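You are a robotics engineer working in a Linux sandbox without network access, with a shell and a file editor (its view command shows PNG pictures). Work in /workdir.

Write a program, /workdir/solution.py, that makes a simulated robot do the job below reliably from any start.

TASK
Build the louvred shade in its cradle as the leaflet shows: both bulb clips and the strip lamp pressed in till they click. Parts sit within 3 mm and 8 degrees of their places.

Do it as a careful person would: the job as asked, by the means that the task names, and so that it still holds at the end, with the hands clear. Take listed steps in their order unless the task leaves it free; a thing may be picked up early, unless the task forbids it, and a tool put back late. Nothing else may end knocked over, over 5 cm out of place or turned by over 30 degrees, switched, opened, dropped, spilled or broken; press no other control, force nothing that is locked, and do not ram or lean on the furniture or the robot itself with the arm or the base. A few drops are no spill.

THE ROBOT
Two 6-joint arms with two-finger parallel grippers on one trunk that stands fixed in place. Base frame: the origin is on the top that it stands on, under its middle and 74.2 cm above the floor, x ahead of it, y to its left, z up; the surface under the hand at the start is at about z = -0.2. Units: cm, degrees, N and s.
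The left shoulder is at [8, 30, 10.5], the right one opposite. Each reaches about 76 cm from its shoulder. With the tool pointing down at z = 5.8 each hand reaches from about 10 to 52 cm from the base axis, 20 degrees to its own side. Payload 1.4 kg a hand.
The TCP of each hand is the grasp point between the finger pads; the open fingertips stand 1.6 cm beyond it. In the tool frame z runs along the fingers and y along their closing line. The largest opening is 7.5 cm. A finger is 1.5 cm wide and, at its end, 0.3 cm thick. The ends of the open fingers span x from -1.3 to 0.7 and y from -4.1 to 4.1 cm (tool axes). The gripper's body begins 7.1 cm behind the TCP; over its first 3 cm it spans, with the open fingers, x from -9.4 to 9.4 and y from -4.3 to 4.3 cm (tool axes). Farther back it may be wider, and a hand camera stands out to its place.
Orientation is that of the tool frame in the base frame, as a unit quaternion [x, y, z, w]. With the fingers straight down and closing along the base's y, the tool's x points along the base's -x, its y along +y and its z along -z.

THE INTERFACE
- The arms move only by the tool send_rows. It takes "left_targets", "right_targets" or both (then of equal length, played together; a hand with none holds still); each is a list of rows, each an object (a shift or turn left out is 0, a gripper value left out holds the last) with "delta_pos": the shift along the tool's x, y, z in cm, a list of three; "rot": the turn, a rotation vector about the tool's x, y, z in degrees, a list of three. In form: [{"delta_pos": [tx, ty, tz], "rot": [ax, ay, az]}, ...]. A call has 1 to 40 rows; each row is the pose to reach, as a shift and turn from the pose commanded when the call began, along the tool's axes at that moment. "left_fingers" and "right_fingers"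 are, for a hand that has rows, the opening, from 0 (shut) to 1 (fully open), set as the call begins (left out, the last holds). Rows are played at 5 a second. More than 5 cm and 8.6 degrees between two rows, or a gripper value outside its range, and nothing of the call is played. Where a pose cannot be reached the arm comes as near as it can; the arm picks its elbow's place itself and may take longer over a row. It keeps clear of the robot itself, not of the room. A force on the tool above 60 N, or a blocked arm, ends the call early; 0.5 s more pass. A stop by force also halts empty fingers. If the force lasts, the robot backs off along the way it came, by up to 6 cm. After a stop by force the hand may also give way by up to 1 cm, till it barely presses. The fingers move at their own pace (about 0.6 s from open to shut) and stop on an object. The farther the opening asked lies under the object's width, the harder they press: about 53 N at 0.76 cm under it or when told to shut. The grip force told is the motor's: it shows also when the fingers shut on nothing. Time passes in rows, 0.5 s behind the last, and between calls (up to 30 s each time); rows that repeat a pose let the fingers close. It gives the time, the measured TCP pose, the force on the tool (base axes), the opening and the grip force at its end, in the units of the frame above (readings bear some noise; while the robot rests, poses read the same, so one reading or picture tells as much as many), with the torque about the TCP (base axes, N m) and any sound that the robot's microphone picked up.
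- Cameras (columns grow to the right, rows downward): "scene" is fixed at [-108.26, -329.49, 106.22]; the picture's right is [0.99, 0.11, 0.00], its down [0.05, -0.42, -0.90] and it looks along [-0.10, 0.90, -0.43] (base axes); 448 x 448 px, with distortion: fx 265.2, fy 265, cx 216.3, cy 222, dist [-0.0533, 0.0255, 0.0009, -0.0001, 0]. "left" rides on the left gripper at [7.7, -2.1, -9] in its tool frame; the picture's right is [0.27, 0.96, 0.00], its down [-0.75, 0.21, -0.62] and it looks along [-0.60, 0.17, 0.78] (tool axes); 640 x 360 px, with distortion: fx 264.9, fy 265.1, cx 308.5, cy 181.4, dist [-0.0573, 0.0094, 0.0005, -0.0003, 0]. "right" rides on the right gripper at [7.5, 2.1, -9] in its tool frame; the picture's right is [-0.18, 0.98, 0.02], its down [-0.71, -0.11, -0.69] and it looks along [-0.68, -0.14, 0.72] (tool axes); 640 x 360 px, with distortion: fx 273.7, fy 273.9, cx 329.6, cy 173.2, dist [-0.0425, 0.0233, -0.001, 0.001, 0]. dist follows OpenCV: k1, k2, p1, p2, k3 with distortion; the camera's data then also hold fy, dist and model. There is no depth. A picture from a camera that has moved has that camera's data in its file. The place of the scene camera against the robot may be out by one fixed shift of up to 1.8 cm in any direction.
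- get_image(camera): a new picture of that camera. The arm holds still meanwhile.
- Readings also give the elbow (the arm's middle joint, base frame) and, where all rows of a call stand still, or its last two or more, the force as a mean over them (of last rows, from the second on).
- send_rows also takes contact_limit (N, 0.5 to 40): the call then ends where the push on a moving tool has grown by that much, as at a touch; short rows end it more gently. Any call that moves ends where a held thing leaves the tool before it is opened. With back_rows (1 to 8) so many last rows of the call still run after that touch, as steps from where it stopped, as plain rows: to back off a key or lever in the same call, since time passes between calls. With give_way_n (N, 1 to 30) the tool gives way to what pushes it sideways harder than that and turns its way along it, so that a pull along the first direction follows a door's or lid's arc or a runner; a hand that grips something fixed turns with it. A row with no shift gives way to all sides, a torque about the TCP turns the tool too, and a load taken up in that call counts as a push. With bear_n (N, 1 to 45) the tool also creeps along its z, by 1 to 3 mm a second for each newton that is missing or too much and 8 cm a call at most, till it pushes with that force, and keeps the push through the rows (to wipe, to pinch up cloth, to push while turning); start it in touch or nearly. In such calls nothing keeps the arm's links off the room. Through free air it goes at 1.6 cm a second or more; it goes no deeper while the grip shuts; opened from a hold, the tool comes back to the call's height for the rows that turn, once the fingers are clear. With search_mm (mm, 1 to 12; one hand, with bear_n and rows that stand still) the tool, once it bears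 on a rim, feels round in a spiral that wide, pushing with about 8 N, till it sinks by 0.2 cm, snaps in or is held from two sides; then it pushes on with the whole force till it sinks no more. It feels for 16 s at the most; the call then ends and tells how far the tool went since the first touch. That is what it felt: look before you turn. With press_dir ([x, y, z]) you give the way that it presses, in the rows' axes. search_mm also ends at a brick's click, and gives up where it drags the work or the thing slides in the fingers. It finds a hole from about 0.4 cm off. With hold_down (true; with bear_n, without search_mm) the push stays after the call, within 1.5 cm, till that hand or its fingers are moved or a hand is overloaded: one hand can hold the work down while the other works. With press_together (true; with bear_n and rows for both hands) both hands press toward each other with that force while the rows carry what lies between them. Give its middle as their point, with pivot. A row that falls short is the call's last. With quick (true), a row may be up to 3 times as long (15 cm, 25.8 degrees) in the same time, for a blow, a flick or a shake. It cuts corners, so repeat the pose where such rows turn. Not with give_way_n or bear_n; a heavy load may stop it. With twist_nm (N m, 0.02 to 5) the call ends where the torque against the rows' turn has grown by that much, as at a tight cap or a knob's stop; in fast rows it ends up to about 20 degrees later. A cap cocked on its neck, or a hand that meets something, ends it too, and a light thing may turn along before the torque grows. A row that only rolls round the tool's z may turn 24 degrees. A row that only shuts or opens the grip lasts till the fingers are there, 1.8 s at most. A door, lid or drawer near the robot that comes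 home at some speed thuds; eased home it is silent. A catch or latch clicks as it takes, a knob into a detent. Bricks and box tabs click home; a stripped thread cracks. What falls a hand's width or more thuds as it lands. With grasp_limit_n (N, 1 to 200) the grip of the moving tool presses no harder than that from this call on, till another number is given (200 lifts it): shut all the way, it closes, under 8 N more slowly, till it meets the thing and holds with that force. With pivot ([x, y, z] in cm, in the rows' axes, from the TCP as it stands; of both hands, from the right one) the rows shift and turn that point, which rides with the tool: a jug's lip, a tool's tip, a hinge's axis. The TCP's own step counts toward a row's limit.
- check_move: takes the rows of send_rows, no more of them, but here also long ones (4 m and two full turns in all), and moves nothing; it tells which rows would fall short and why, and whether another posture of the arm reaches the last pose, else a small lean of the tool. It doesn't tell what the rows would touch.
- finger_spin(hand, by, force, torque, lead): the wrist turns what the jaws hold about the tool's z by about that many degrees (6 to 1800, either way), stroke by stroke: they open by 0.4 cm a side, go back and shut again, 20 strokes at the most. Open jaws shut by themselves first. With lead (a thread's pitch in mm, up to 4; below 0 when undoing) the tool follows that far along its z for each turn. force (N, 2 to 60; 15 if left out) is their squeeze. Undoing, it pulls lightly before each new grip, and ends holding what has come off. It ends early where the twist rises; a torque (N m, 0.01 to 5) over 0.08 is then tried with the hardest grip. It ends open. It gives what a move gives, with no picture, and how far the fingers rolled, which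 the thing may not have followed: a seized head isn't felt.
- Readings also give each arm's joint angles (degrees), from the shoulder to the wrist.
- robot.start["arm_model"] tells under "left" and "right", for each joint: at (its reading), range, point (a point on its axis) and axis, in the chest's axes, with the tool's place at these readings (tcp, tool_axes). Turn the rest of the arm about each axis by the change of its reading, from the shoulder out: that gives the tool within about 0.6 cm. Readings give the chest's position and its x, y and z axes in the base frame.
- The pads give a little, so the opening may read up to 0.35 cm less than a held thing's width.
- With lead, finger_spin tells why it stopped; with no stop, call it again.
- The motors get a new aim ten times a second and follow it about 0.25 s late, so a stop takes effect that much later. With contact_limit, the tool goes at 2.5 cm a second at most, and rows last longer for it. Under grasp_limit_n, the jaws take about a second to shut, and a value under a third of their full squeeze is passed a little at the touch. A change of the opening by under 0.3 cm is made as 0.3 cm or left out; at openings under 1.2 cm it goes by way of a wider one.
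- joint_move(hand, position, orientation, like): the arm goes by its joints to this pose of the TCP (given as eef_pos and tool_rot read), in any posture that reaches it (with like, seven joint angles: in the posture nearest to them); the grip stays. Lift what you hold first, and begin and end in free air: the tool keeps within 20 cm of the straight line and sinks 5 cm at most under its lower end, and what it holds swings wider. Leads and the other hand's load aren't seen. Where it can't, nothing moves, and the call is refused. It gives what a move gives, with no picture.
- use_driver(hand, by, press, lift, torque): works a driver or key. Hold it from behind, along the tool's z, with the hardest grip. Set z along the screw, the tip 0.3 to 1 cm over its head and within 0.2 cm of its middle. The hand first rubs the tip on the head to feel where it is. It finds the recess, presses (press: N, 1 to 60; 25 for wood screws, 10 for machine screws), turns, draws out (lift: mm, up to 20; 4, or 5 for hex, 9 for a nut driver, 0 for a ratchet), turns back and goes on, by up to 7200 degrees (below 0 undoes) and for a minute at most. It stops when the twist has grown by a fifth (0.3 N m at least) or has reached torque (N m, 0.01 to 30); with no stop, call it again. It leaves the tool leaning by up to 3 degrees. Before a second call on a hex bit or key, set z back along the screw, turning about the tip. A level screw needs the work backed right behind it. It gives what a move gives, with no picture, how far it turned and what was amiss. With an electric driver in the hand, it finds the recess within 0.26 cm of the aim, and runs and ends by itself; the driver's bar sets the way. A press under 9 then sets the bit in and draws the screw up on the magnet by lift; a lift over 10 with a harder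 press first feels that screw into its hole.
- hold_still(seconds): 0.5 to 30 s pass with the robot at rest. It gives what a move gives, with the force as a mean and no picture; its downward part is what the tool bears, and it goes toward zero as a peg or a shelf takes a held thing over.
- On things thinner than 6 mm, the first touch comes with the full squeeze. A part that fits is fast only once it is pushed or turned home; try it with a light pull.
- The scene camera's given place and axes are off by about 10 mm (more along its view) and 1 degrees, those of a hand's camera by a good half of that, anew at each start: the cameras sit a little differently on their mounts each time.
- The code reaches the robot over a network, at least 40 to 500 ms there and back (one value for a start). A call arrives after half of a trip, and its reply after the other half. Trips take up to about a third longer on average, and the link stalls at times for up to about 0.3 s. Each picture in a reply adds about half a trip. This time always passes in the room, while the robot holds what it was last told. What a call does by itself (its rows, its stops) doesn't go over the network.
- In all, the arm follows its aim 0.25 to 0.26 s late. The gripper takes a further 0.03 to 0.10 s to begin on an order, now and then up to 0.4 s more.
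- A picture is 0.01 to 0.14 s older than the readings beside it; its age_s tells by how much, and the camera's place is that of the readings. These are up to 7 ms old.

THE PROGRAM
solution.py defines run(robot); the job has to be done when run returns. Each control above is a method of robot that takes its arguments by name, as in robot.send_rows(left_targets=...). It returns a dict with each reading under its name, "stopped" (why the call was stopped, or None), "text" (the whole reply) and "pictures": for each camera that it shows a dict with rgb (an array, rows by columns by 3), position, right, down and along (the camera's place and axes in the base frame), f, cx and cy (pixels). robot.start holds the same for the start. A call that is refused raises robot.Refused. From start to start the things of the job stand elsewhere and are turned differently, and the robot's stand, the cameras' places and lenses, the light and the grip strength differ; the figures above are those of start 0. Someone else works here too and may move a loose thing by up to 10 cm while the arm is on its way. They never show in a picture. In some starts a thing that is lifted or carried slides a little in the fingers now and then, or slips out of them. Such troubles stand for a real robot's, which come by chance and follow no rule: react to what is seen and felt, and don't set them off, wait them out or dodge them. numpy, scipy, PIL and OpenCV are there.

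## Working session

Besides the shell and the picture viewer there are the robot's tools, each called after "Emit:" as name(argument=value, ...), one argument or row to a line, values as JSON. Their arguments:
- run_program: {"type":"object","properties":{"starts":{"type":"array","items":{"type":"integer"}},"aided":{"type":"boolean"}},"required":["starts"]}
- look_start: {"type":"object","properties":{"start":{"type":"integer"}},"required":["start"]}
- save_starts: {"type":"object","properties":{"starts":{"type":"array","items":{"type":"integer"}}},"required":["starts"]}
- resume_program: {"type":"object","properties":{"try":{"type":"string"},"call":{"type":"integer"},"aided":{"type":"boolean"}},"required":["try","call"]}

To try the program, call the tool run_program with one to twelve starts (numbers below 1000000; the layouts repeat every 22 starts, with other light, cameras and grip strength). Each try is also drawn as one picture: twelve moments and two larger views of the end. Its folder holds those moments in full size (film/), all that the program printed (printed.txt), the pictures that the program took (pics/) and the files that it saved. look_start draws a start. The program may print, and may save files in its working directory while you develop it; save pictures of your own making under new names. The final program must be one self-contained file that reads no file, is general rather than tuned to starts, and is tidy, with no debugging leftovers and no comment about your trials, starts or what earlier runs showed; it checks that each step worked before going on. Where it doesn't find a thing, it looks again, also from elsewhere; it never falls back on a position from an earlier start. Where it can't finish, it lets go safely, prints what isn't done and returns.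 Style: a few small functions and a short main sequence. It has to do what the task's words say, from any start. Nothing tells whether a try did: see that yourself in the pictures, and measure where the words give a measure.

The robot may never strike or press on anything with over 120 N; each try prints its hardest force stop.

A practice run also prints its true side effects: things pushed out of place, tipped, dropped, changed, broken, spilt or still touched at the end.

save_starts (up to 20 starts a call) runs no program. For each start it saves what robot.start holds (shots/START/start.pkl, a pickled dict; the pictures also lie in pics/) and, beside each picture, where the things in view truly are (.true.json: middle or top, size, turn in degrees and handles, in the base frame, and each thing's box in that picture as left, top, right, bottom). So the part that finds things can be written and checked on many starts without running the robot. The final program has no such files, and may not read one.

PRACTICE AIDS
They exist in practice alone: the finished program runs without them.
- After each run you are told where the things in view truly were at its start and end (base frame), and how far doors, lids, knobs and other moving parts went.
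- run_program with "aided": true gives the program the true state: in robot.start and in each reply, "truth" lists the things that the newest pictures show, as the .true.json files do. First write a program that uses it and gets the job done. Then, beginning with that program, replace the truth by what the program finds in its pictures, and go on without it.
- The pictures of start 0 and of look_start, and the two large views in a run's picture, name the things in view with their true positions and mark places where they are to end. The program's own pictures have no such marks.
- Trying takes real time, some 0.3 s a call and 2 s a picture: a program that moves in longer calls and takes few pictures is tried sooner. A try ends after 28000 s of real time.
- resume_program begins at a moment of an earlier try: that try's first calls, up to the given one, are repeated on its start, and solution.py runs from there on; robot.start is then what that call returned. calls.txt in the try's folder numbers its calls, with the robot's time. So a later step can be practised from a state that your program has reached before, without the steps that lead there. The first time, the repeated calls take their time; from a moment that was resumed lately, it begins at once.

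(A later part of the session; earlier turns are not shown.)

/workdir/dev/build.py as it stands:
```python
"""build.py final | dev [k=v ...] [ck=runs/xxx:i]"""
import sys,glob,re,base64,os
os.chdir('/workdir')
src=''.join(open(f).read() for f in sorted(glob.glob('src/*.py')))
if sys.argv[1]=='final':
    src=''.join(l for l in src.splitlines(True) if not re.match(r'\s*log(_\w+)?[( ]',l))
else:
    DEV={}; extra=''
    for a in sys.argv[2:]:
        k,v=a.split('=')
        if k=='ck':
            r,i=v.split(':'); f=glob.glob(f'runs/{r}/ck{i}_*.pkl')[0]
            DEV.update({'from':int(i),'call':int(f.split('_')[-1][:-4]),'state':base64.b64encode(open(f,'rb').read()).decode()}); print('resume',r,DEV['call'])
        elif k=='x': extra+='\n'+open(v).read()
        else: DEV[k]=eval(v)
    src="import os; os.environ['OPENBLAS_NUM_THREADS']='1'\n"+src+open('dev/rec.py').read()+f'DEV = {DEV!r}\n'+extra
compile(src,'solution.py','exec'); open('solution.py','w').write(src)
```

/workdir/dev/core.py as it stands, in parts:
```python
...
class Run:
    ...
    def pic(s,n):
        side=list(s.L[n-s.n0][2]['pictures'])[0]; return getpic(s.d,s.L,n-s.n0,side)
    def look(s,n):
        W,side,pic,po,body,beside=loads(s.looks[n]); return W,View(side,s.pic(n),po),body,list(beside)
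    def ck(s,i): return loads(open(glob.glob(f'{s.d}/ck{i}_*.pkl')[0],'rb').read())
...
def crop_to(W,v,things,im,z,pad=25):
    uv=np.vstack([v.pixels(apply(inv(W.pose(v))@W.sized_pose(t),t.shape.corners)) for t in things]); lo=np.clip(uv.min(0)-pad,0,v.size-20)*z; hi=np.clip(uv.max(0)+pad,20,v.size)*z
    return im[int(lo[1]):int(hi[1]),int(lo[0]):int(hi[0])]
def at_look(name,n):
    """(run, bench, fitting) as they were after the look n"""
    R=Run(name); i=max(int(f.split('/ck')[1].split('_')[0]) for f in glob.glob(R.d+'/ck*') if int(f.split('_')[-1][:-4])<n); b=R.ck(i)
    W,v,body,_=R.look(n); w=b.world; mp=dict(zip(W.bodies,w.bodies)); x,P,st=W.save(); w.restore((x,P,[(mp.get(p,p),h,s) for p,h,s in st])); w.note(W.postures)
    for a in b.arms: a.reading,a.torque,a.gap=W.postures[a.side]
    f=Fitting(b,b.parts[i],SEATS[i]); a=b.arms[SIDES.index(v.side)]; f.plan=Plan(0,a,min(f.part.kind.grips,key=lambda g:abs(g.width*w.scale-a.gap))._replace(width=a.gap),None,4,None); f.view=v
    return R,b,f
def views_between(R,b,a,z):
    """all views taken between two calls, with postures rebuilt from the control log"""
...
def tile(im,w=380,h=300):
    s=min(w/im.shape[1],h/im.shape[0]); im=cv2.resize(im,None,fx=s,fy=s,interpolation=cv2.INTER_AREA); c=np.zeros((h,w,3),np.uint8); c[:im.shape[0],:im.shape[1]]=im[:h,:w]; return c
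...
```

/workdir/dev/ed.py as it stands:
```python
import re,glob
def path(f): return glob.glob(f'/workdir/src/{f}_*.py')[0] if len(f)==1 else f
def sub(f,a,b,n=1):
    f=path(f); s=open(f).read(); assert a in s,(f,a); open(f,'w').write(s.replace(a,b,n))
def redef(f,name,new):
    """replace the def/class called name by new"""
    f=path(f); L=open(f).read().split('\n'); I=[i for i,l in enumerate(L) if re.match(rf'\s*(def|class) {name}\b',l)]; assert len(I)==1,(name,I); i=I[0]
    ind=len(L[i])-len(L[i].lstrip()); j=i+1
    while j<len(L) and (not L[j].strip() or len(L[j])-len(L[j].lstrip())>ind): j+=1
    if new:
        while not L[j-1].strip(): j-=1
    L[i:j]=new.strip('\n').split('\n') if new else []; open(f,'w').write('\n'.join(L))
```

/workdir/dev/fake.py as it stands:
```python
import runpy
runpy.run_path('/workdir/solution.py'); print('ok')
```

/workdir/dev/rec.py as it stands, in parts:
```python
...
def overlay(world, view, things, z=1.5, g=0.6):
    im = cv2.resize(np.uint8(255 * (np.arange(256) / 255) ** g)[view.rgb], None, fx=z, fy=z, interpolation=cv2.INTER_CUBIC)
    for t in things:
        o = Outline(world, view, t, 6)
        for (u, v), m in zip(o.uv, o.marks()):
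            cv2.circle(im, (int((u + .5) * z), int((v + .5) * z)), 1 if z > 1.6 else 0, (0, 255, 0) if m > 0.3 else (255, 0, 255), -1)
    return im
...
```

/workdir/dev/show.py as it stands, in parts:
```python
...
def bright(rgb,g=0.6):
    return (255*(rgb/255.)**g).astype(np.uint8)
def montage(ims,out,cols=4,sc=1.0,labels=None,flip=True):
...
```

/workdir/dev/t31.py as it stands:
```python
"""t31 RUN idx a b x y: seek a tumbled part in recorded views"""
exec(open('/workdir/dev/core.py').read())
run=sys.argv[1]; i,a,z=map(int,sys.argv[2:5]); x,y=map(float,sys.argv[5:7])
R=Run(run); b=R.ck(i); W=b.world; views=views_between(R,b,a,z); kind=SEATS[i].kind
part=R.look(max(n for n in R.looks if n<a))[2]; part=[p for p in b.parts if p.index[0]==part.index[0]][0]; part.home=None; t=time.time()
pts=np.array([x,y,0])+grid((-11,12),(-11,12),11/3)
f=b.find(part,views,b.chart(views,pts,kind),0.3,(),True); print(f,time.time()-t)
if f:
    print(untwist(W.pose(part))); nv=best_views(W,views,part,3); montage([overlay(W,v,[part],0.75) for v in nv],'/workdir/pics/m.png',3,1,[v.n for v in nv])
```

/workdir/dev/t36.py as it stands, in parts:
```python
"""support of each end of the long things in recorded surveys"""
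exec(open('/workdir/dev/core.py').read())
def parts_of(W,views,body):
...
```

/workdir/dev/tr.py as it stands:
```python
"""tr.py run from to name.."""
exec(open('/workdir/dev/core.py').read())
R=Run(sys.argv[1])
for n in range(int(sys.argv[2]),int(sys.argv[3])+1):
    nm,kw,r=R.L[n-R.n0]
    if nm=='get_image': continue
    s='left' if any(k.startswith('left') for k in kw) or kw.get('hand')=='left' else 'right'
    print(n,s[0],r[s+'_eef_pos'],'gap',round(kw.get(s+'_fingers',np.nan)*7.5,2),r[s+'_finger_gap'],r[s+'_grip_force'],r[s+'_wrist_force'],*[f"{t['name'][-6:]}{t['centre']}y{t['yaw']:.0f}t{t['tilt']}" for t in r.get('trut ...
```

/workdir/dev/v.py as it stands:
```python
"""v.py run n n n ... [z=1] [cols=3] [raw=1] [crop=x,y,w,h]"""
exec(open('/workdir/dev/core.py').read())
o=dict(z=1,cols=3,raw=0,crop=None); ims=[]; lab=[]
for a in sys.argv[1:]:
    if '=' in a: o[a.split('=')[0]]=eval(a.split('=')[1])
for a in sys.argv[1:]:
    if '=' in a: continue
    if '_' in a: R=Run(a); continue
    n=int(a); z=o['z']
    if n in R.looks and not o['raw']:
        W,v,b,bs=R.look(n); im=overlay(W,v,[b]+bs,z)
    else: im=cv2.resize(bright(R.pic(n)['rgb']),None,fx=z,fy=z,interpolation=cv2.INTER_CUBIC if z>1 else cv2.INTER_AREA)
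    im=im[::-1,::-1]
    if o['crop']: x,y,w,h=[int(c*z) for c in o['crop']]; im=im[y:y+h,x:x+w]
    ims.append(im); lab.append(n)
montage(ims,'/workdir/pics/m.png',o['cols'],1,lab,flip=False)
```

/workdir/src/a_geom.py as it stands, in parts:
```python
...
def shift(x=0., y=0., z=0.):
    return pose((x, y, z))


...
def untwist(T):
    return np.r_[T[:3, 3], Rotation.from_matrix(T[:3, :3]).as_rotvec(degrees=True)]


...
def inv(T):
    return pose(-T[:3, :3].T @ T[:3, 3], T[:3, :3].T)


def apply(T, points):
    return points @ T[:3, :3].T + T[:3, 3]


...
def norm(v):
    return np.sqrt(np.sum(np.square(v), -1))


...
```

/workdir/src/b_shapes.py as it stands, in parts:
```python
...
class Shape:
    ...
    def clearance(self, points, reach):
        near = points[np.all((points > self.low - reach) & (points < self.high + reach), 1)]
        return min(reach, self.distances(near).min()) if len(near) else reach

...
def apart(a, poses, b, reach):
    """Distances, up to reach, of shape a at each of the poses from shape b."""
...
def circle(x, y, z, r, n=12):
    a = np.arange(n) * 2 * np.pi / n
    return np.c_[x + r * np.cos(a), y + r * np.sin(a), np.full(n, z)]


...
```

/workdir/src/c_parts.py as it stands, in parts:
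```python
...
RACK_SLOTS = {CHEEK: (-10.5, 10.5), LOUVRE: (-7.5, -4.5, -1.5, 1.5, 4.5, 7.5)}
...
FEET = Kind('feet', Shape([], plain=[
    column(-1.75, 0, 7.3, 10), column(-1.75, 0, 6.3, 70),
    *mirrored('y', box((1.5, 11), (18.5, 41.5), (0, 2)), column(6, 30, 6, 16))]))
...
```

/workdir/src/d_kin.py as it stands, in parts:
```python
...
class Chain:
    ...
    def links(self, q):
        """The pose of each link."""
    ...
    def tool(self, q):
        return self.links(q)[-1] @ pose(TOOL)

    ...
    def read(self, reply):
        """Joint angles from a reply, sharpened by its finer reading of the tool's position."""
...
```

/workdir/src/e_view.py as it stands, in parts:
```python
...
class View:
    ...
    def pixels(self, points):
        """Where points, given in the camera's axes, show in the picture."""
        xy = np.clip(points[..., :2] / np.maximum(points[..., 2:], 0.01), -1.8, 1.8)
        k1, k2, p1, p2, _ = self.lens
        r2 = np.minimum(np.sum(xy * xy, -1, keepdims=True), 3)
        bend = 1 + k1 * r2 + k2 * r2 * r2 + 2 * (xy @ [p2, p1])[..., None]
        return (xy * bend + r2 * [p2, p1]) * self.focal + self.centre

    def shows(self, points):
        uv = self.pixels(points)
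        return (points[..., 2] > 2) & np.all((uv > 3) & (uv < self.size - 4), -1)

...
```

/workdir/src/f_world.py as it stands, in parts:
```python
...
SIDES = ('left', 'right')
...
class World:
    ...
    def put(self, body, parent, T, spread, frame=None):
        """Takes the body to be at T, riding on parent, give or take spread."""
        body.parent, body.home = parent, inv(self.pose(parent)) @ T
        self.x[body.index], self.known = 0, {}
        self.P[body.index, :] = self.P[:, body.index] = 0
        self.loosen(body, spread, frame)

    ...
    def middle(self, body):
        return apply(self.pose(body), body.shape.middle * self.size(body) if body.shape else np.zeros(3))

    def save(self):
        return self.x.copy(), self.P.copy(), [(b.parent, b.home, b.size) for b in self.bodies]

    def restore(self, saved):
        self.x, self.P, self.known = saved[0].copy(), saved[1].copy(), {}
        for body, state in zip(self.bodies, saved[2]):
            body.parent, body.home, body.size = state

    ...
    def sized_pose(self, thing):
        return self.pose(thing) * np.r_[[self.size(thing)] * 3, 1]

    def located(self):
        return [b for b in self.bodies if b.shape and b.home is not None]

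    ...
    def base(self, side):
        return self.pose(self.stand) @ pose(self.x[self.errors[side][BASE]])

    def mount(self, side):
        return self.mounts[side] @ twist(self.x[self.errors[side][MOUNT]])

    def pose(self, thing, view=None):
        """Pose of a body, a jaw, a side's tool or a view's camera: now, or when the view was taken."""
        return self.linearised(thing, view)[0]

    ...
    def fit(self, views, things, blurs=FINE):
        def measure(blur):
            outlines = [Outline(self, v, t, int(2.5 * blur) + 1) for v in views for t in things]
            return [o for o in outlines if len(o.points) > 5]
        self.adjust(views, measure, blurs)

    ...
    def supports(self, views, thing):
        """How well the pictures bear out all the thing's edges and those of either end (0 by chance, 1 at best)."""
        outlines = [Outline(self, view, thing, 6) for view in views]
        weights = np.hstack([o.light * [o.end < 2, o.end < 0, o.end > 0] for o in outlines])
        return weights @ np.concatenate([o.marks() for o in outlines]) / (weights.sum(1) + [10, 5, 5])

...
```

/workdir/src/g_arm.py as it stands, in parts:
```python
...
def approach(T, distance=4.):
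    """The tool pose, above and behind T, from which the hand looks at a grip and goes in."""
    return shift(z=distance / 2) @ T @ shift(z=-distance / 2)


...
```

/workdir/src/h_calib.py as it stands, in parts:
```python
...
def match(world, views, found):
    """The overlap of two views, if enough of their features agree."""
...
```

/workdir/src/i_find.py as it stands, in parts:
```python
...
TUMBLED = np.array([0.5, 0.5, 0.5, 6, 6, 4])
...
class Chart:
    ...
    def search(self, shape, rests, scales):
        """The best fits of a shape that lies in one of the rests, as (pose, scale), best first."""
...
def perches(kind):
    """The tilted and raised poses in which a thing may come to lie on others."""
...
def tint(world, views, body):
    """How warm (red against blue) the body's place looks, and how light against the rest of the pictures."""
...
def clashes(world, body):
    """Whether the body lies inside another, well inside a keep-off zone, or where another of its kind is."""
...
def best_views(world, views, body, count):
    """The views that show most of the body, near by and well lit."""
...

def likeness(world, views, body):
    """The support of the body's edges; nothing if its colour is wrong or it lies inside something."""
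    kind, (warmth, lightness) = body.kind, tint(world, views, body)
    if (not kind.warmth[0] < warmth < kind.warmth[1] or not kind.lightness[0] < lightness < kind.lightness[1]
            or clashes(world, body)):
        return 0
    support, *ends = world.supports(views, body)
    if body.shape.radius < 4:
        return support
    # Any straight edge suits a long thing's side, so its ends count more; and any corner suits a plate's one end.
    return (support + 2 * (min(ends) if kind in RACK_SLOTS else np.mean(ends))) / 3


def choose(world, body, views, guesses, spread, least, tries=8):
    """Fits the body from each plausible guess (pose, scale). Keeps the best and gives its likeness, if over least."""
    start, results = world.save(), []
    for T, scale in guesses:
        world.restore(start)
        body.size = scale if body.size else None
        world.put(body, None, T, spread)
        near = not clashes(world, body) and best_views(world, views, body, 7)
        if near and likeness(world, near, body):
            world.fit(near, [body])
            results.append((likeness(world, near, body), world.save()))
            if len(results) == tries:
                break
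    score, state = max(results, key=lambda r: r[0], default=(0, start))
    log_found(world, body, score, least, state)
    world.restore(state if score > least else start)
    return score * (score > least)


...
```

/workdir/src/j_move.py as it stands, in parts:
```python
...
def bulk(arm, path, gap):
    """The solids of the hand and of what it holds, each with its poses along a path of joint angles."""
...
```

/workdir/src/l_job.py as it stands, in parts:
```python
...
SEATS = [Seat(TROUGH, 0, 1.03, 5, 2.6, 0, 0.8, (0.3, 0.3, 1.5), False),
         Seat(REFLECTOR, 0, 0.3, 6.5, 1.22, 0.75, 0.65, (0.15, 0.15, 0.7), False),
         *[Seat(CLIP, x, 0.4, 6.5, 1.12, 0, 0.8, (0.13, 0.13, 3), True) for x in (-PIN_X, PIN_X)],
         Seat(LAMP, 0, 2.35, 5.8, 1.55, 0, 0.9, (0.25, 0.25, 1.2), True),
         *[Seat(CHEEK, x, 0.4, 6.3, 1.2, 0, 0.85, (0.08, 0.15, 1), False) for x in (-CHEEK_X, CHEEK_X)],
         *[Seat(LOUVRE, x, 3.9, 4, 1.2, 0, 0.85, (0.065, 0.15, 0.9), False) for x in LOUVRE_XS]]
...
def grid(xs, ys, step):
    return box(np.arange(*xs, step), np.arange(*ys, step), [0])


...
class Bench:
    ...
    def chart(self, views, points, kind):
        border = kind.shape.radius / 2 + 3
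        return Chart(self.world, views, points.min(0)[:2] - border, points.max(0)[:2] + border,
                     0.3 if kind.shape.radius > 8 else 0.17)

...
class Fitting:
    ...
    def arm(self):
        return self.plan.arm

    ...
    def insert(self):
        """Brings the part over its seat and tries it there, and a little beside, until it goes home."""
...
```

View /workdir/pics/m.png

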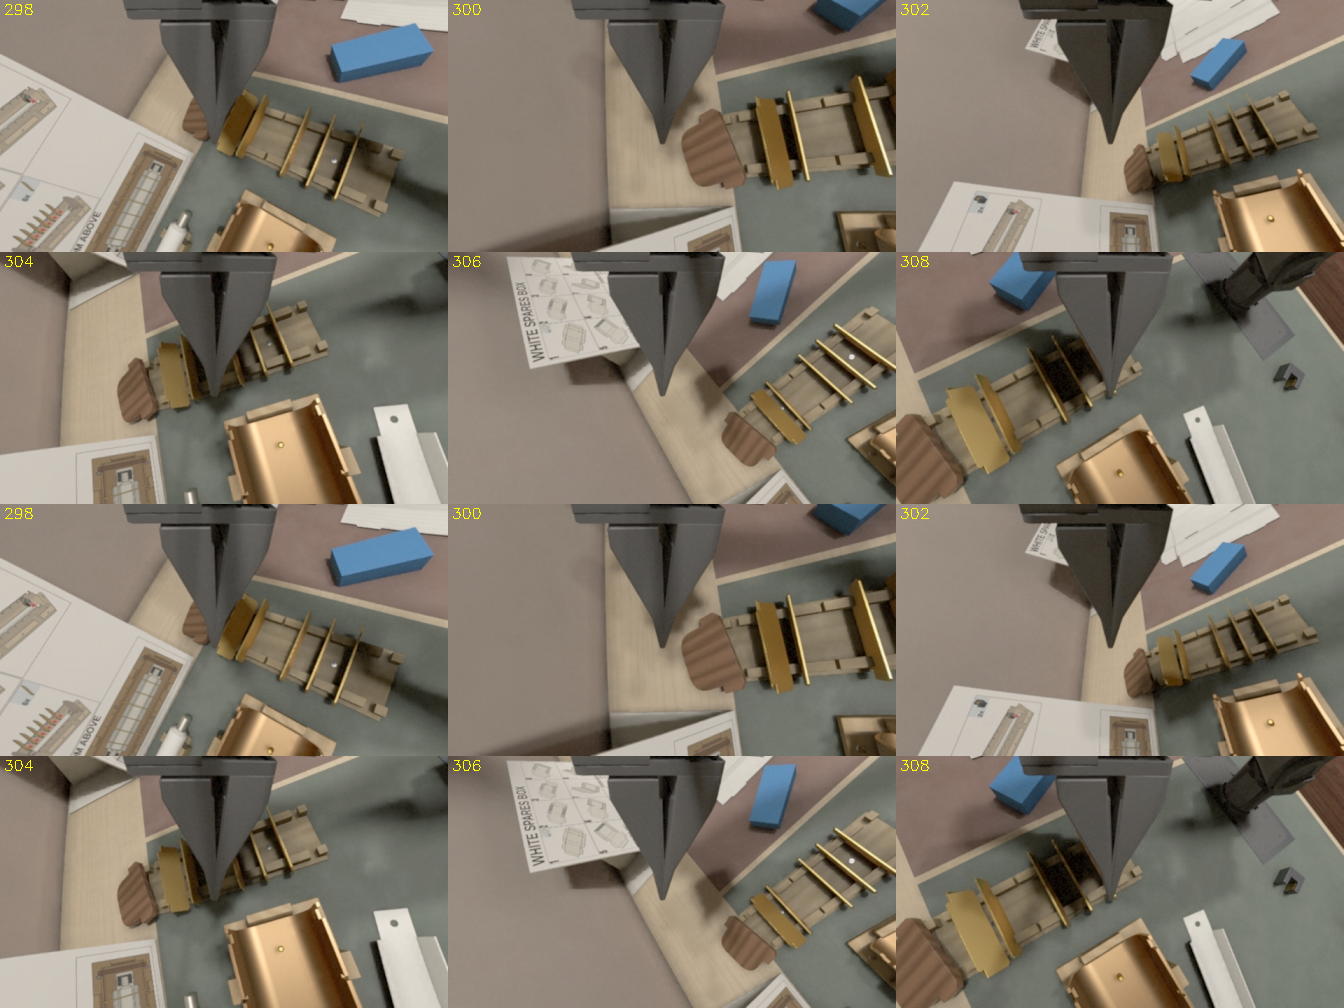

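```bash
cd /workdir && cat > dev/t37.py <<'E'
"""t37 RUN idx a b x y tx ty tz: ranks of guesses near the true place"""
exec(open('/workdir/dev/core.py').read())
run=sys.argv[1]; i,a,z=map(int,sys.argv[2:5]); x,y,*tr=map(float,sys.argv[5:10])
R=Run(run); b=R.ck(i); W=b.world; views=views_between(R,b,a,z); kind=SEATS[i].kind
part=R.look(max(n for n in R.looks if n<a))[2]; part=[p for p in b.parts if p.index[0]==part.index[0]][0]; part.home=None; t=time.time()
pts=np.array([x,y,0])+grid((-11,12),(-11,12),11/3); ch=b.chart(views,pts,kind)
G=ch.search(part.shape,perches(kind),[W.scale]); start=W.save(); k=0; shown=0; ims=[]
for r,(T,s) in enumerate(G):
    W.restore(start); W.put(part,None,T,TUMBLED); m=W.middle(part); c=clashes(W,part); near=norm(m[:2]-tr[:2])<2
    nv=best_views(W,views,part,7); l=not c and likeness(W,nv,part); k+=bool(l)
    if near and shown<6 or (l and k<6):
        shown+=near; W.fit(nv,[part]); print(r,k,'NEAR' if near else '',m,'tilt',round(np.degrees(np.arccos(abs(T[2,0])))),'clash',c,'like',round(l,2),'->',W.middle(part),W.supports(nv,part),clashes(W,part),np.array(tint(W,nv,part)))
        if near and shown<4: ims.append(tile(crop_to(W,nv[-1],[part],overlay(W,nv[-1],[part],2),2,40)))
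montage(ims,'/workdir/pics/m.png',3,1)
E
python dev/t37.py 031_start113 10 590 605 44 -30 46.8 -29.9 1.6; cp pics/m.png pics/m1.png; python dev/t37.py 031_start122 7 295 310 43 -31 47.5 -31.5 3.3;  python - <<'E'
import cv2,numpy as np
cv2.imwrite('/workdir/pics/m.png',np.vstack([cv2.imread('/workdir/pics/m1.png'),cv2.imread('/workdir/pics/m.png')]))
E
```

```text
0 0 NEAR [ 46.76 -29.79   1.29] tilt 0 clash True like 0 -> [ 46.75 -29.78   1.61] [0.76 0.74 0.75] False [0.24 1.04]
1 1  [ 43.87 -38.46   0.99] tilt 40 clash False like 0.09 -> [ 44.35 -38.69   0.49] [0.48 0.01 0.05] False [0.1  1.75]
2 2  [ 42.68 -38.46   0.99] tilt 40 clash False like 0.09 -> [ 42.12 -38.81   0.35] [0.51 0.26 0.03] False [0.1  1.79]
3 3  [ 33.5  -21.12   2.31] tilt 90 clash False like 0.26 -> [ 34.04 -21.09   2.44] [0.33 0.09 0.01] False [0.09 0.86]
4 4  [ 32.99 -32.51   2.35] tilt 50 clash False like 0.03 -> [ 33.62 -32.46   2.5 ] [0.29 0.2  0.13] False [0.15 0.94]
5 5  [ 34.52 -21.12   2.31] tilt 90 clash False like 0.12 -> [ 35.05 -21.11   2.9 ] [ 0.2  -0.01 -0.07] False [0.09 0.79]
179 104 NEAR [ 45.23 -28.94   3.5 ] tilt 90 clash False like 0.02 -> [ 45.17 -28.26   3.5 ] [ 0.17 -0.    0.21] False [0.19 0.97]
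2 0 NEAR [ 47.63 -31.47   2.26] tilt 40 clash True like 0 -> [ 47.62 -31.4    2.71] [0.58 0.59 0.68] False [0.34 0.77]
4 1  [ 34.71 -18.04   8.08] tilt 50 clash False like 0.04 -> [ 34.69 -17.96   8.57] [0.28 0.4  0.  ] False [0.59 0.22]
5 2  [ 34.71 -17.36   8.08] tilt 50 clash False like 0.02 -> [ 34.8  -17.08   8.77] [0.26 0.28 0.  ] False [0.59 0.22]
6 3  [ 37.26 -29.94   8.76] tilt 48 clash False like 0.02 -> [ 37.28 -29.94   8.71] [ 0.15  0.05 -0.01] False [0.19 0.76]
7 4  [ 36.07 -30.62   3.62] tilt 90 clash False like 0.07 -> [ 36.   -30.64   3.16] [0.26 0.18 0.02] False [0.21 1.49]
8 5  [ 34.54 -19.57   8.08] tilt 50 clash False like 0.04 -> [ 34.6  -19.34   8.23] [0.2  0.06 0.01] False [0.58 0.35]
9 6 NEAR [ 47.46 -30.45   3.16] tilt 42 clash False like 0.04 -> [ 47.62 -31.05   2.81] [ 0.37  0.11 -0.1 ] False [0.35 0.75]
10 6 NEAR [ 45.76 -31.98   1.42] tilt 70 clash True like 0 -> [ 45.75 -31.85   1.92] [0.39 0.04 0.11] True [0.31 0.49]
24 16 NEAR [ 49.16 -31.64   2.28] tilt 70 clash False like 0.06 -> [ 49.18 -31.76   2.65] [0.31 0.02 0.11] False [0.26 0.86]
25 17 NEAR [ 48.65 -30.96   2.39] tilt 90 clash False like 0.08 -> [ 48.64 -31.55   2.46] [0.3  0.42 0.02] True [0.28 0.98]
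```

View /workdir/pics/m.png

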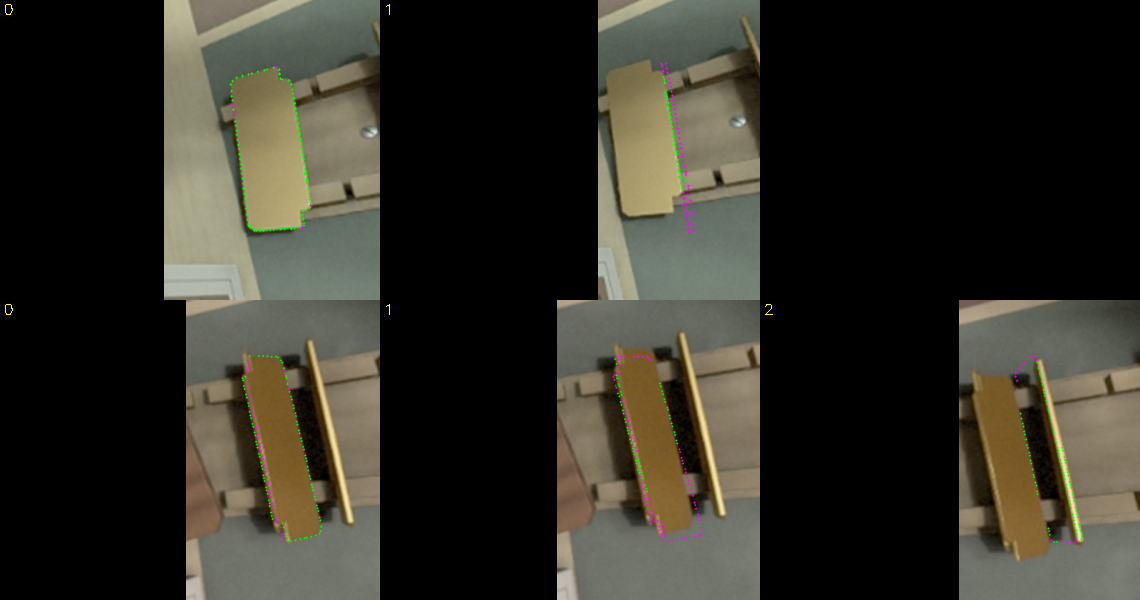

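```bash
cd /workdir && python - <<'E'
import sys; sys.path.insert(0,'dev')
from ed import *
redef('i','clashes','''def clashes(world, body, doubt=0):
    """Whether the body lies inside another, well inside a keep-off zone, or where another of its kind is."""
    skin, middle = apply(world.sized_pose(body), body.shape.skin), world.middle(body)
    for other in set(world.located()) - {body}:
        points = apply(np.linalg.inv(world.sized_pose(other)), middle[None] if other.kind is FEET else skin)
        if (other.shape.clearance(points, 0) + doubt < (-0.35 if len(other.shape.points) else -1.5)
                or other.kind is body.kind and norm(world.middle(other) - middle) + doubt < 0.9):
            return True
    return middle[0] < -6
''')
sub('i','''def likeness(world, views, body):
    """The support of the body's edges; nothing if its colour is wrong or it lies inside something."""
    kind, (warmth, lightness) = body.kind, tint(world, views, body)
    if (not kind.warmth[0] < warmth < kind.warmth[1] or not kind.lightness[0] < lightness < kind.lightness[1]
            or clashes(world, body)):
        return 0
''','''def has_its_colour(world, views, body):
    kind, (warmth, lightness) = body.kind, tint(world, views, body)
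    return kind.warmth[0] < warmth < kind.warmth[1] and kind.lightness[0] < lightness < kind.lightness[1]


def likeness(world, views, body):
    """The support of the body's edges; nothing if its colour is wrong or it lies inside something."""
    if not has_its_colour(world, views, body) or clashes(world, body):
        return 0
''')
sub('i','if kind in RACK_SLOTS else np.mean','if body.kind in RACK_SLOTS else np.mean')
sub('i','''        near = not clashes(world, body) and best_views(world, views, body, 7)
        if near and likeness(world, near, body):
            world.fit(near, [body])
            results.append((likeness(world, near, body), world.save()))
            if len(results) == tries:
''','''        near = not clashes(world, body, spread[2]) and best_views(world, views, body, 7)
        if near and has_its_colour(world, near, body):
            world.fit(near, [body])
            results.append((likeness(world, near, body), world.save()))
            if sum(1 if score else 0.3 for score, _ in results) >= tries:
''')
E
python dev/t31.py 031_start113 7 249 264 35 -30;python dev/t31.py 031_start113 10 590 605 44 -30; python dev/t31.py 031_start122 7 295 310 43 -31; python dev/tr.py 031_start113 184 193 cheek | cut -c1-260;  python dev/tr.py 031_start113 430 437 xx | cut -c1-200; dev/l 031_start113 428 437
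```

```text
find louvre 0.20 0.30 [28.62 -40.57 0.04]
find louvre 0.17 0.30 [44.31 -41.08 0.12]
0.0 38.719555139541626
find louvre 0.20 0.30 [36.36 -26.03 1.54]
find louvre 0.74 0.30 [46.75 -29.78 1.61]
0.7413490088680491 39.40371012687683
[ 45.33 -29.68   1.56 123.17  -4.64 127.52]
find louvre 0.14 0.30 [37.71 -23.03 0.90]
find louvre 0.58 0.30 [47.62 -31.40 2.71]
0.5842070300687476 42.03173828125
[  48.71  -31.4     3.7    -1.16 -132.21    0.19]
184 r [24.3, 0.44, 20.84] gap nan 6.48 51.5 [-3.6, -2.9, -3.4]  cheek[22.8, 0.6, 19.3]y-91t44  cheek[33.6, -18.9, 4.8]y-88t0
186 l [21.31, 3.34, 24.96] gap 2.78 2.8 0.1 [-2.1, 2.8, -4.0]  cheek[22.8, 0.6, 19.3]y-91t44  cheek[33.6, -18.9, 4.8]y-88t0
188 l [21.52, 2.8, 23.48] gap nan 2.8 0.2 [3.1, 2.7, 5.5]  cheek[22.9, 0.4, 18.9]y-91t45  cheek[33.6, -18.9, 4.8]y-88t0
190 l [21.65, 2.02, 22.02] gap nan 2.8 0.1 [0.7, 6.2, 7.0]  cheek[23.0, -0.5, 17.6]y-92t49  cheek[33.6, -18.9, 4.8]y-88t0
191 l [21.66, 1.98, 21.93] gap nan 2.8 0.0 [0.0, 6.5, 6.2]  cheek[23.0, -0.6, 17.6]y-92t50  cheek[33.6, -18.9, 4.8]y-88t0
192 l [21.67, 2.3, 21.3] gap 0.0 0.0 39.9 [1.2, 5.4, 4.5]  cheek[23.0, -0.8, 17.4]y-91t50  cheek[33.6, -18.9, 4.8]y-88t0
193 l [21.64, 2.39, 21.41] gap nan 0.0 39.7 [0.0, 2.2, 2.0]  cheek[23.0, -0.8, 17.5]y-91t50  cheek[33.6, -18.9, 4.8]y-88t0
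430 r [21.81, -1.09, 23.87] gap 2.2 2.2 0.1 [-0.2, -1.0, 2.1]
432 r [22.2, -0.39, 22.74] gap nan 2.2 0.0 [-0.5, -3.5, 5.3]
434 r [22.78, 0.23, 21.53] gap nan 2.21 0.2 [-2.5, -4.2, 7.2]
435 r [22.81, 0.24, 21.51] gap nan 2.2 0.6 [-3.5, -5.5, 6.7]
436 r [22.76, -0.16, 20.56] gap 0.0 0.0 39.2 [-3.7, -4.6, 4.2]
437 r [22.91, -0.3, 20.62] gap nan 0.0 39.0 [-1.0, -1.8, 0.4]
429   view louvre [.45 .56 .52]
429 in hand [.04 .01 .01 -.2 -.9 .3]
429 over [-35.85 -4.11 105.88 46.9 35.6 -47.0] [56.08 -26.33 126.56 27.7 4.3 66.0] 22.98 -2.57 .20
431   view louvre [.06 .44 .42]
431 seen [.02 .14 .12 .5 -.4 .3]
433   view louvre [.08 .43 .32] .21
436 grip [-.50 -.33 -.36 .8 -.5 .3] 0 .20
```

```bash
cd /workdir && python dev/v.py 031_start113 431 433 445 539 cols=2 z=1 && python - <<'E'
exec(open('/workdir/dev/core.py').read())
R=Run('031_start113')
for n in range(428,438):
    print(n,[(t['centre'],t['yaw'],t['tilt']) for t in R.L[n][2].get('truth') or [] if 'louvre' in t['name'] and t['centre'][2]>10])
for n in (187,189,203,431,433,447,541):
    if n not in R.looks: print(n,'no'); continue
    R,b,f=at_look('031_start113',n); a=f.arm; A=bulk(a,[a.q],a.gap)[:5]; B=bulk(a.other,[a.other.q],a.other.gap)[:5]
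    D=np.array([[apart(s,np.linalg.inv(Q[0])@P,o,6)[0] for o,Q in B] for s,P in A]); print(n,D.round(1).tolist())
E
```

```text
428 [([23.1, 0.2, 19.0], 91.0, 44)]
429 [([23.1, 0.2, 19.0], 91.0, 44)]
430 [([23.1, 0.2, 19.0], 91.0, 44)]
431 [([23.1, 0.2, 19.0], 91.0, 44)]
432 [([23.3, 0.4, 18.6], 92.0, 45)]
433 [([23.3, 0.4, 18.6], 92.0, 45)]
434 [([23.8, 1.1, 17.5], 94.0, 48)]
435 [([23.8, 1.1, 17.4], 94.0, 48)]
436 [([23.8, 1.5, 17.3], 94.0, 49)]
437 [([23.8, 1.4, 17.3], 94.0, 49)]
187 [[1.9, 6.0, 6.0, 6.0, 6.0], [1.5, 6.0, 3.5, 4.8, 6.0], [6.0, 6.0, 6.0, 6.0, 6.0], [6.0, 6.0, 6.0, 6.0, 6.0], [6.0, 6.0, 6.0, 6.0, 6.0]]
189 [[1.2, 6.0, 6.0, 6.0, 6.0], [1.0, 6.0, 3.5, 4.8, 6.0], [5.0, 6.0, 5.8, 6.0, 6.0], [6.0, 6.0, 6.0, 6.0, 6.0], [6.0, 6.0, 6.0, 6.0, 6.0]]
203 [[1.1, 5.9, 6.0, 6.0, 6.0], [0.7, 6.0, 3.6, 4.8, 6.0], [4.5, 6.0, 5.3, 6.0, 6.0], [6.0, 6.0, 6.0, 6.0, 6.0], [6.0, 6.0, 6.0, 6.0, 6.0]]
431 [[3.9, 1.7, 4.0, 4.4, 6.0], [3.7, 1.8, 6.0, 6.0, 6.0], [6.0, 5.8, 5.1, 4.1, 6.0], [6.0, 6.0, 6.0, 6.0, 6.0], [6.0, 6.0, 6.0, 6.0, 6.0]]
433 [[2.7, 1.2, 3.5, 4.0, 6.0], [2.5, 1.3, 6.0, 6.0, 6.0], [6.0, 5.0, 4.3, 3.2, 6.0], [6.0, 6.0, 6.0, 6.0, 6.0], [6.0, 6.0, 6.0, 6.0, 6.0]]
447 [[2.4, 1.1, 3.6, 4.0, 6.0], [2.4, 1.2, 6.0, 6.0, 6.0], [6.0, 4.6, 4.0, 3.0, 6.0], [6.0, 6.0, 6.0, 6.0, 6.0], [6.0, 6.0, 6.0, 6.0, 6.0]]
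541 [[0.8, 2.2, 3.7, 6.0, 6.0], [1.0, 2.2, 6.0, 6.0, 6.0], [4.1, 6.0, 3.1, 6.0, 6.0], [3.7, 6.0, 4.4, 6.0, 6.0], [6.0, 6.0, 6.0, 6.0, 6.0]]
```

View /workdir/pics/m.png

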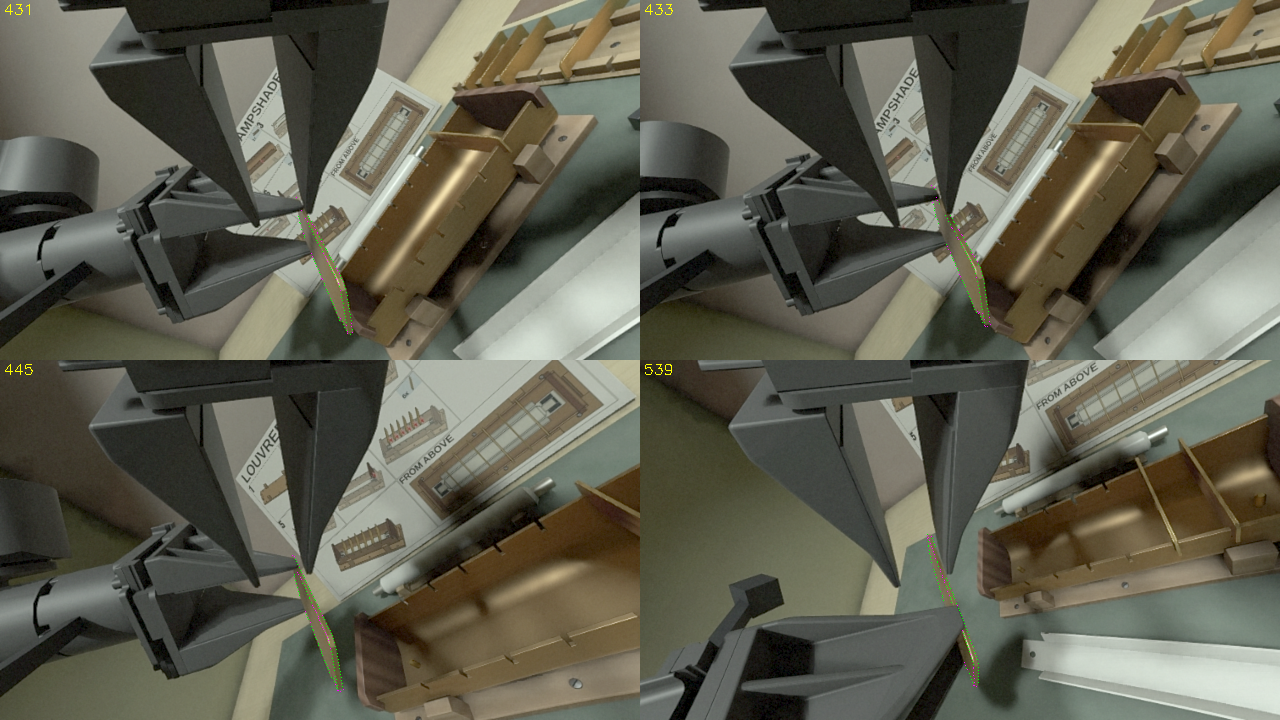

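```bash
cd /workdir && python - <<'E'
exec(open('/workdir/dev/core.py').read())
R=Run('031_start113')
for n in (184,186,188,190,191,192,193,194,200,202,204,428,430,432,434,436):
    r=R.L[n][2]; print(n,*[f"{s[0]}{r[s+'_eef_pos']} F{r[s+'_wrist_force']} M{r[s+'_ft_torque']}" for s in SIDES])
print([l for l in R.L[190][2]['text'].split('\n') if not re.match('(left|right|chest|clock)',l)])
for n in (189,203,433,447,541):
    R,b,f=at_look('031_start113',n); a=f.arm; print(n,untwist(inv(a.other.tool)@a.tool), 'cam',apply(inv(a.other.tool)@a.tool,b.world.mount(a.side)[:3,3]),b.world.mount(a.other.side)[:3,3])
E
```

```text
184 l[24.75, 37.44, 15.3] F[1.3, -1.1, 1.9] M[-0.06, 0.05, 0.05] r[24.3, 0.44, 20.84] F[-3.6, -2.9, -3.4] M[-0.09, -0.04, 0.02]
186 l[21.31, 3.34, 24.96] F[-2.1, 2.8, -4.0] M[0.11, -0.03, 0.05] r[24.3, 0.44, 20.84] F[-3.4, -2.4, -3.6] M[-0.09, -0.05, 0.0]
188 l[21.52, 2.8, 23.48] F[3.1, 2.7, 5.5] M[0.09, 0.1, -0.06] r[24.36, 0.28, 20.4] F[-2.3, -4.0, -4.4] M[0.06, -0.05, 0.11]
190 l[21.65, 2.02, 22.02] F[0.7, 6.2, 7.0] M[0.21, 0.09, -0.06] r[24.53, -0.51, 19.23] F[-0.2, -5.6, -5.1] M[0.01, -0.14, 0.18]
191 l[21.66, 1.98, 21.93] F[0.0, 6.5, 6.2] M[0.12, 0.08, -0.07] r[24.53, -0.59, 19.16] F[-0.6, -5.5, -5.7] M[-0.01, -0.17, 0.18]
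192 l[21.67, 2.3, 21.3] F[1.2, 5.4, 4.5] M[0.04, 0.07, -0.07] r[24.49, -0.79, 19.02] F[0.0, -4.4, -3.7] M[-0.11, -0.13, 0.15]
193 l[21.64, 2.39, 21.41] F[0.0, 2.2, 2.0] M[-0.03, -0.06, -0.01] r[24.49, -0.74, 19.08] F[-0.3, -4.9, -2.1] M[-0.16, -0.12, 0.1]
194 l[21.68, 2.7, 21.15] F[-0.7, 1.6, -1.3] M[0.07, 0.03, -0.02] r[24.38, 0.31, 20.1] F[-0.8, -1.4, -2.5] M[-0.13, -0.07, 0.04]
200 l[28.7, 3.94, 23.72] F[-5.4, 3.0, -4.2] M[0.05, -0.1, -0.02] r[29.83, -0.79, 20.7] F[3.3, 2.5, 2.9] M[-0.05, 0.06, 0.06]
202 l[28.69, 2.87, 22.1] F[6.0, -0.5, 3.2] M[0.01, 0.03, -0.06] r[29.83, -0.79, 20.7] F[2.6, 2.1, 3.0] M[-0.02, 0.06, 0.1]
204 l[28.45, 2.22, 20.55] F[6.5, 0.0, 3.8] M[-0.07, 0.1, -0.02] r[29.9, -0.89, 20.56] F[3.5, 1.1, 1.2] M[-0.02, 0.03, 0.08]
428 l[25.88, 0.88, 20.31] F[-2.8, 2.5, -3.3] M[0.1, 0.02, 0.11] r[25.36, -36.86, 14.47] F[0.5, 1.2, 0.6] M[0.04, -0.11, -0.02]
430 l[25.88, 0.88, 20.31] F[-3.3, 2.5, -3.8] M[0.13, 0.0, 0.06] r[21.81, -1.09, 23.87] F[-0.2, -1.0, 2.1] M[-0.09, 0.03, 0.06]
432 l[26.05, 0.99, 19.94] F[-2.8, 3.7, -4.6] M[-0.05, -0.05, -0.08] r[22.2, -0.39, 22.74] F[-0.5, -3.5, 5.3] M[-0.17, 0.06, 0.07]
434 l[26.56, 1.66, 18.98] F[0.2, 4.6, -5.4] M[-0.04, -0.15, -0.17] r[22.78, 0.23, 21.53] F[-2.5, -4.2, 7.2] M[-0.17, 0.09, -0.08]
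436 l[26.55, 1.97, 18.79] F[-0.8, 6.4, -4.5] M[0.03, -0.12, -0.15] r[22.76, -0.16, 20.56] F[-3.7, -4.6, 4.2] M[-0.14, 0.03, 0.03]
[]
189 [ 3.34  4.76 -0.07 90.9  -8.75 -8.58] cam [12.62 11.82 -1.83] [ 7.08  0.49 -8.36]
203 [ 3.24  4.2   0.31 89.64 -7.93 -8.5 ] cam [12.43 11.3  -1.7 ] [ 7.08  0.49 -8.36]
433 [  3.27  -2.7    0.44 -88.67 -25.03  25.1 ] cam [13.7  -6.06  0.07] [ 7.76 -1.95 -8.65]
447 [  3.17  -2.18   0.65 -87.9  -24.48  24.74] cam [13.57 -5.64  0.17] [ 7.76 -1.95 -8.65]
541 [   2.07    2.54    0.92  -10.51  121.37 -121.9 ] cam [-6.4   9.49  0.33] [ 7.76 -1.96 -8.65]
```

```bash
cd /workdir && sed -n 1,45p src/d_kin.py; python - <<'E'
exec(open('/workdir/dev/core.py').read())
ims=[]
for n in (189,433):
    R,b,f=at_look('031_start113',n); W=b.world; v=f.view
    for a in b.arms:
        L=W.base(a.side)@np.array(a.chain.links(a.q)); print(n,a.side,L[2:,:3,3].round(0).tolist(),'motor',apply(L[3],np.array([-6,0,7.])).round(0),'cam',(a.tool@W.mount(a.side))[:3,3].round(0),'heel',apply(a.tool,np.array([-9.4,0,-7.5])).round(0))
    im=bright(R.pic(n)['rgb']).copy(); o=f.arm.other
    for (s,P),c in zip(bulk(o,[o.q],o.gap)[:5],[(255,0,0),(255,0,0),(0,255,0),(0,0,255),(255,255,0)]):
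        loc=apply(inv(W.pose(v))@P[0],s.skin); uv=v.pixels(loc[v.shows(loc)])
        for u in uv: cv2.circle(im,tuple(int(k) for k in u),1,c,-1)
    ims.append(im)
montage(ims,'/workdir/pics/m.png',2,1)
E
```

```text
# ---------------------------------------------------------------- kinematics

UPPER_ARM, FOREARM, WRIST, CRANK = 26.4, 25.224, 7.4, 13.76
TOOL = np.array([4.4, 0, 16.63])
LINKS = [((0, 0, 0), 'z', 0), ((2, 0, 0), 'y', 0), ((0, 0, UPPER_ARM), 'y', -CRANK),
         ((0, 0, FOREARM), 'y', CRANK), ((0, 0, WRIST), 'x', 0), ((0, 0, 0), 'z', 0)]
MASSES = np.array([0, 1.4, 1.0, 0.45, 0.4, 0.7])
MASS_CENTRES = np.array([0, 13, 12, 6, 1, 7.])
LOWEST = np.array([-148, -88, 24, -88, -88, -118.])
HIGHEST = np.array([148, 118, 175, 88, 88, 118.])
LEANS = np.radians([0, 1, 2, 3, 4, 6, 8, 11, 15, 30])
STIFFNESS = np.radians([80, 80, 80, 10, 10, 10])    # N m per degree


class Chain:
    """The joints of one arm, with the same sense of turning for both arms."""

    def __init__(self, side):
        self.side = side
        self.sign = 1 if side == 'right' else -1
        self.base = np.array([6, -30 * self.sign, 10.5])

    def links(self, q):
        """The pose of each link."""
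        frames, T = [], pose(self.base)
        for (offset, axis, bias), angle in zip(LINKS, q):
            step = turn(axis, angle + bias)
            step[:3, 3] = offset
            T = T @ step
            frames.append(T)
        return np.array(frames)

    def tool(self, q):
        return self.links(q)[-1] @ pose(TOOL)

    def screws(self, q, about=np.zeros(3)):
        """Per joint, the shift of the point `about` and the turn that one degree gives (6 x 6)."""
        frames = self.links(q)
        axes = frames[range(6), :3, ['xyz'.index(axis) for _, axis, _ in LINKS]]
        return np.c_[np.radians(cross(axes, about - frames[:, :3, 3])), axes].T

    def weight(self, q):
        """The torque of the arm's own weight on each joint (N m)."""
        frames = self.links(q)
        force = np.outer(MASSES, [0, 0, -9.81])
189 left [[-0.0, 35.0, 35.0], [18.0, 18.0, 41.0], [21.0, 15.0, 35.0], [21.0, 15.0, 35.0]] motor [24. 12. 40.] cam [11.  7. 29.] heel [28.  9. 30.]
189 right [[5.0, -31.0, 37.0], [25.0, -15.0, 38.0], [28.0, -12.0, 32.0], [28.0, -12.0, 32.0]] motor [32. -9. 35.] cam [17. -6. 26.] heel [33. -6. 25.]
433 left [[5.0, 30.0, 37.0], [26.0, 15.0, 38.0], [29.0, 13.0, 32.0], [29.0, 13.0, 32.0]] motor [33. 10. 35.] cam [17.  6. 28.] heel [34.  6. 26.]
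433 right [[-0.0, -39.0, 34.0], [13.0, -18.0, 38.0], [17.0, -13.0, 33.0], [17.0, -13.0, 33.0]] motor [ 18. -10.  38.] cam [11. -3. 24.] heel [26. -9. 30.]
```

View /workdir/pics/m.png

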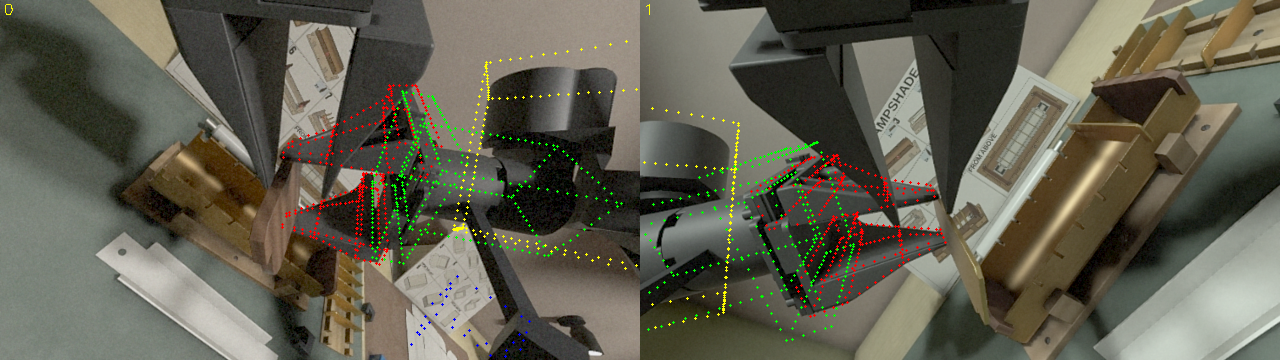

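```bash
cd /workdir && python - <<'E'
import sys; sys.path.insert(0,'dev')
from ed import *
redef('g','approach','''def approach(T, distance=4.):
    """The tool pose, above and behind T in the plane between the pads, from which the hand looks and goes in."""
    return T @ shift(T[2, 0] * distance / 2, 0, (T[2, 2] - 1) * distance / 2)
''')
E
sed -n 262,285p src/l_job.py; python dev/build.py dev x=dev/x_drop.py "drop=('cheek','louvre')" "skip=(1,2,3,4)" each=4 && python dev/fake.py
```

```text
                self.recover()
        return False

    def recover(self):
        """Notes where it went wrong, and gets a hand that has lost or missed the part clear of it."""
        for arm in self.arms:
            arm.snags.append(arm.tool)
        if self.part.parent in SIDES and not self.holds():
            self.let_go(None)
            self.lost = True

    def holds(self):
        width = self.plan.grip.width
        return self.arm.squeeze > 10 and max(width / 3, width - 0.7) < self.arm.gap < width + 0.15

    def advance(self, aside):
        """Takes the part and either fits it or passes it on for a better grip. Tells whether it is fitted."""
        if self.lost:
            self.search([] if aside else [self.place()])
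            if not (aside or self.seat.clicks) and norm(self.offset()) < 0.6 and self.is_seated():
                return True
        if self.part.parent not in SIDES:
            self.decide(aside)
            self.grasp()
ok
```

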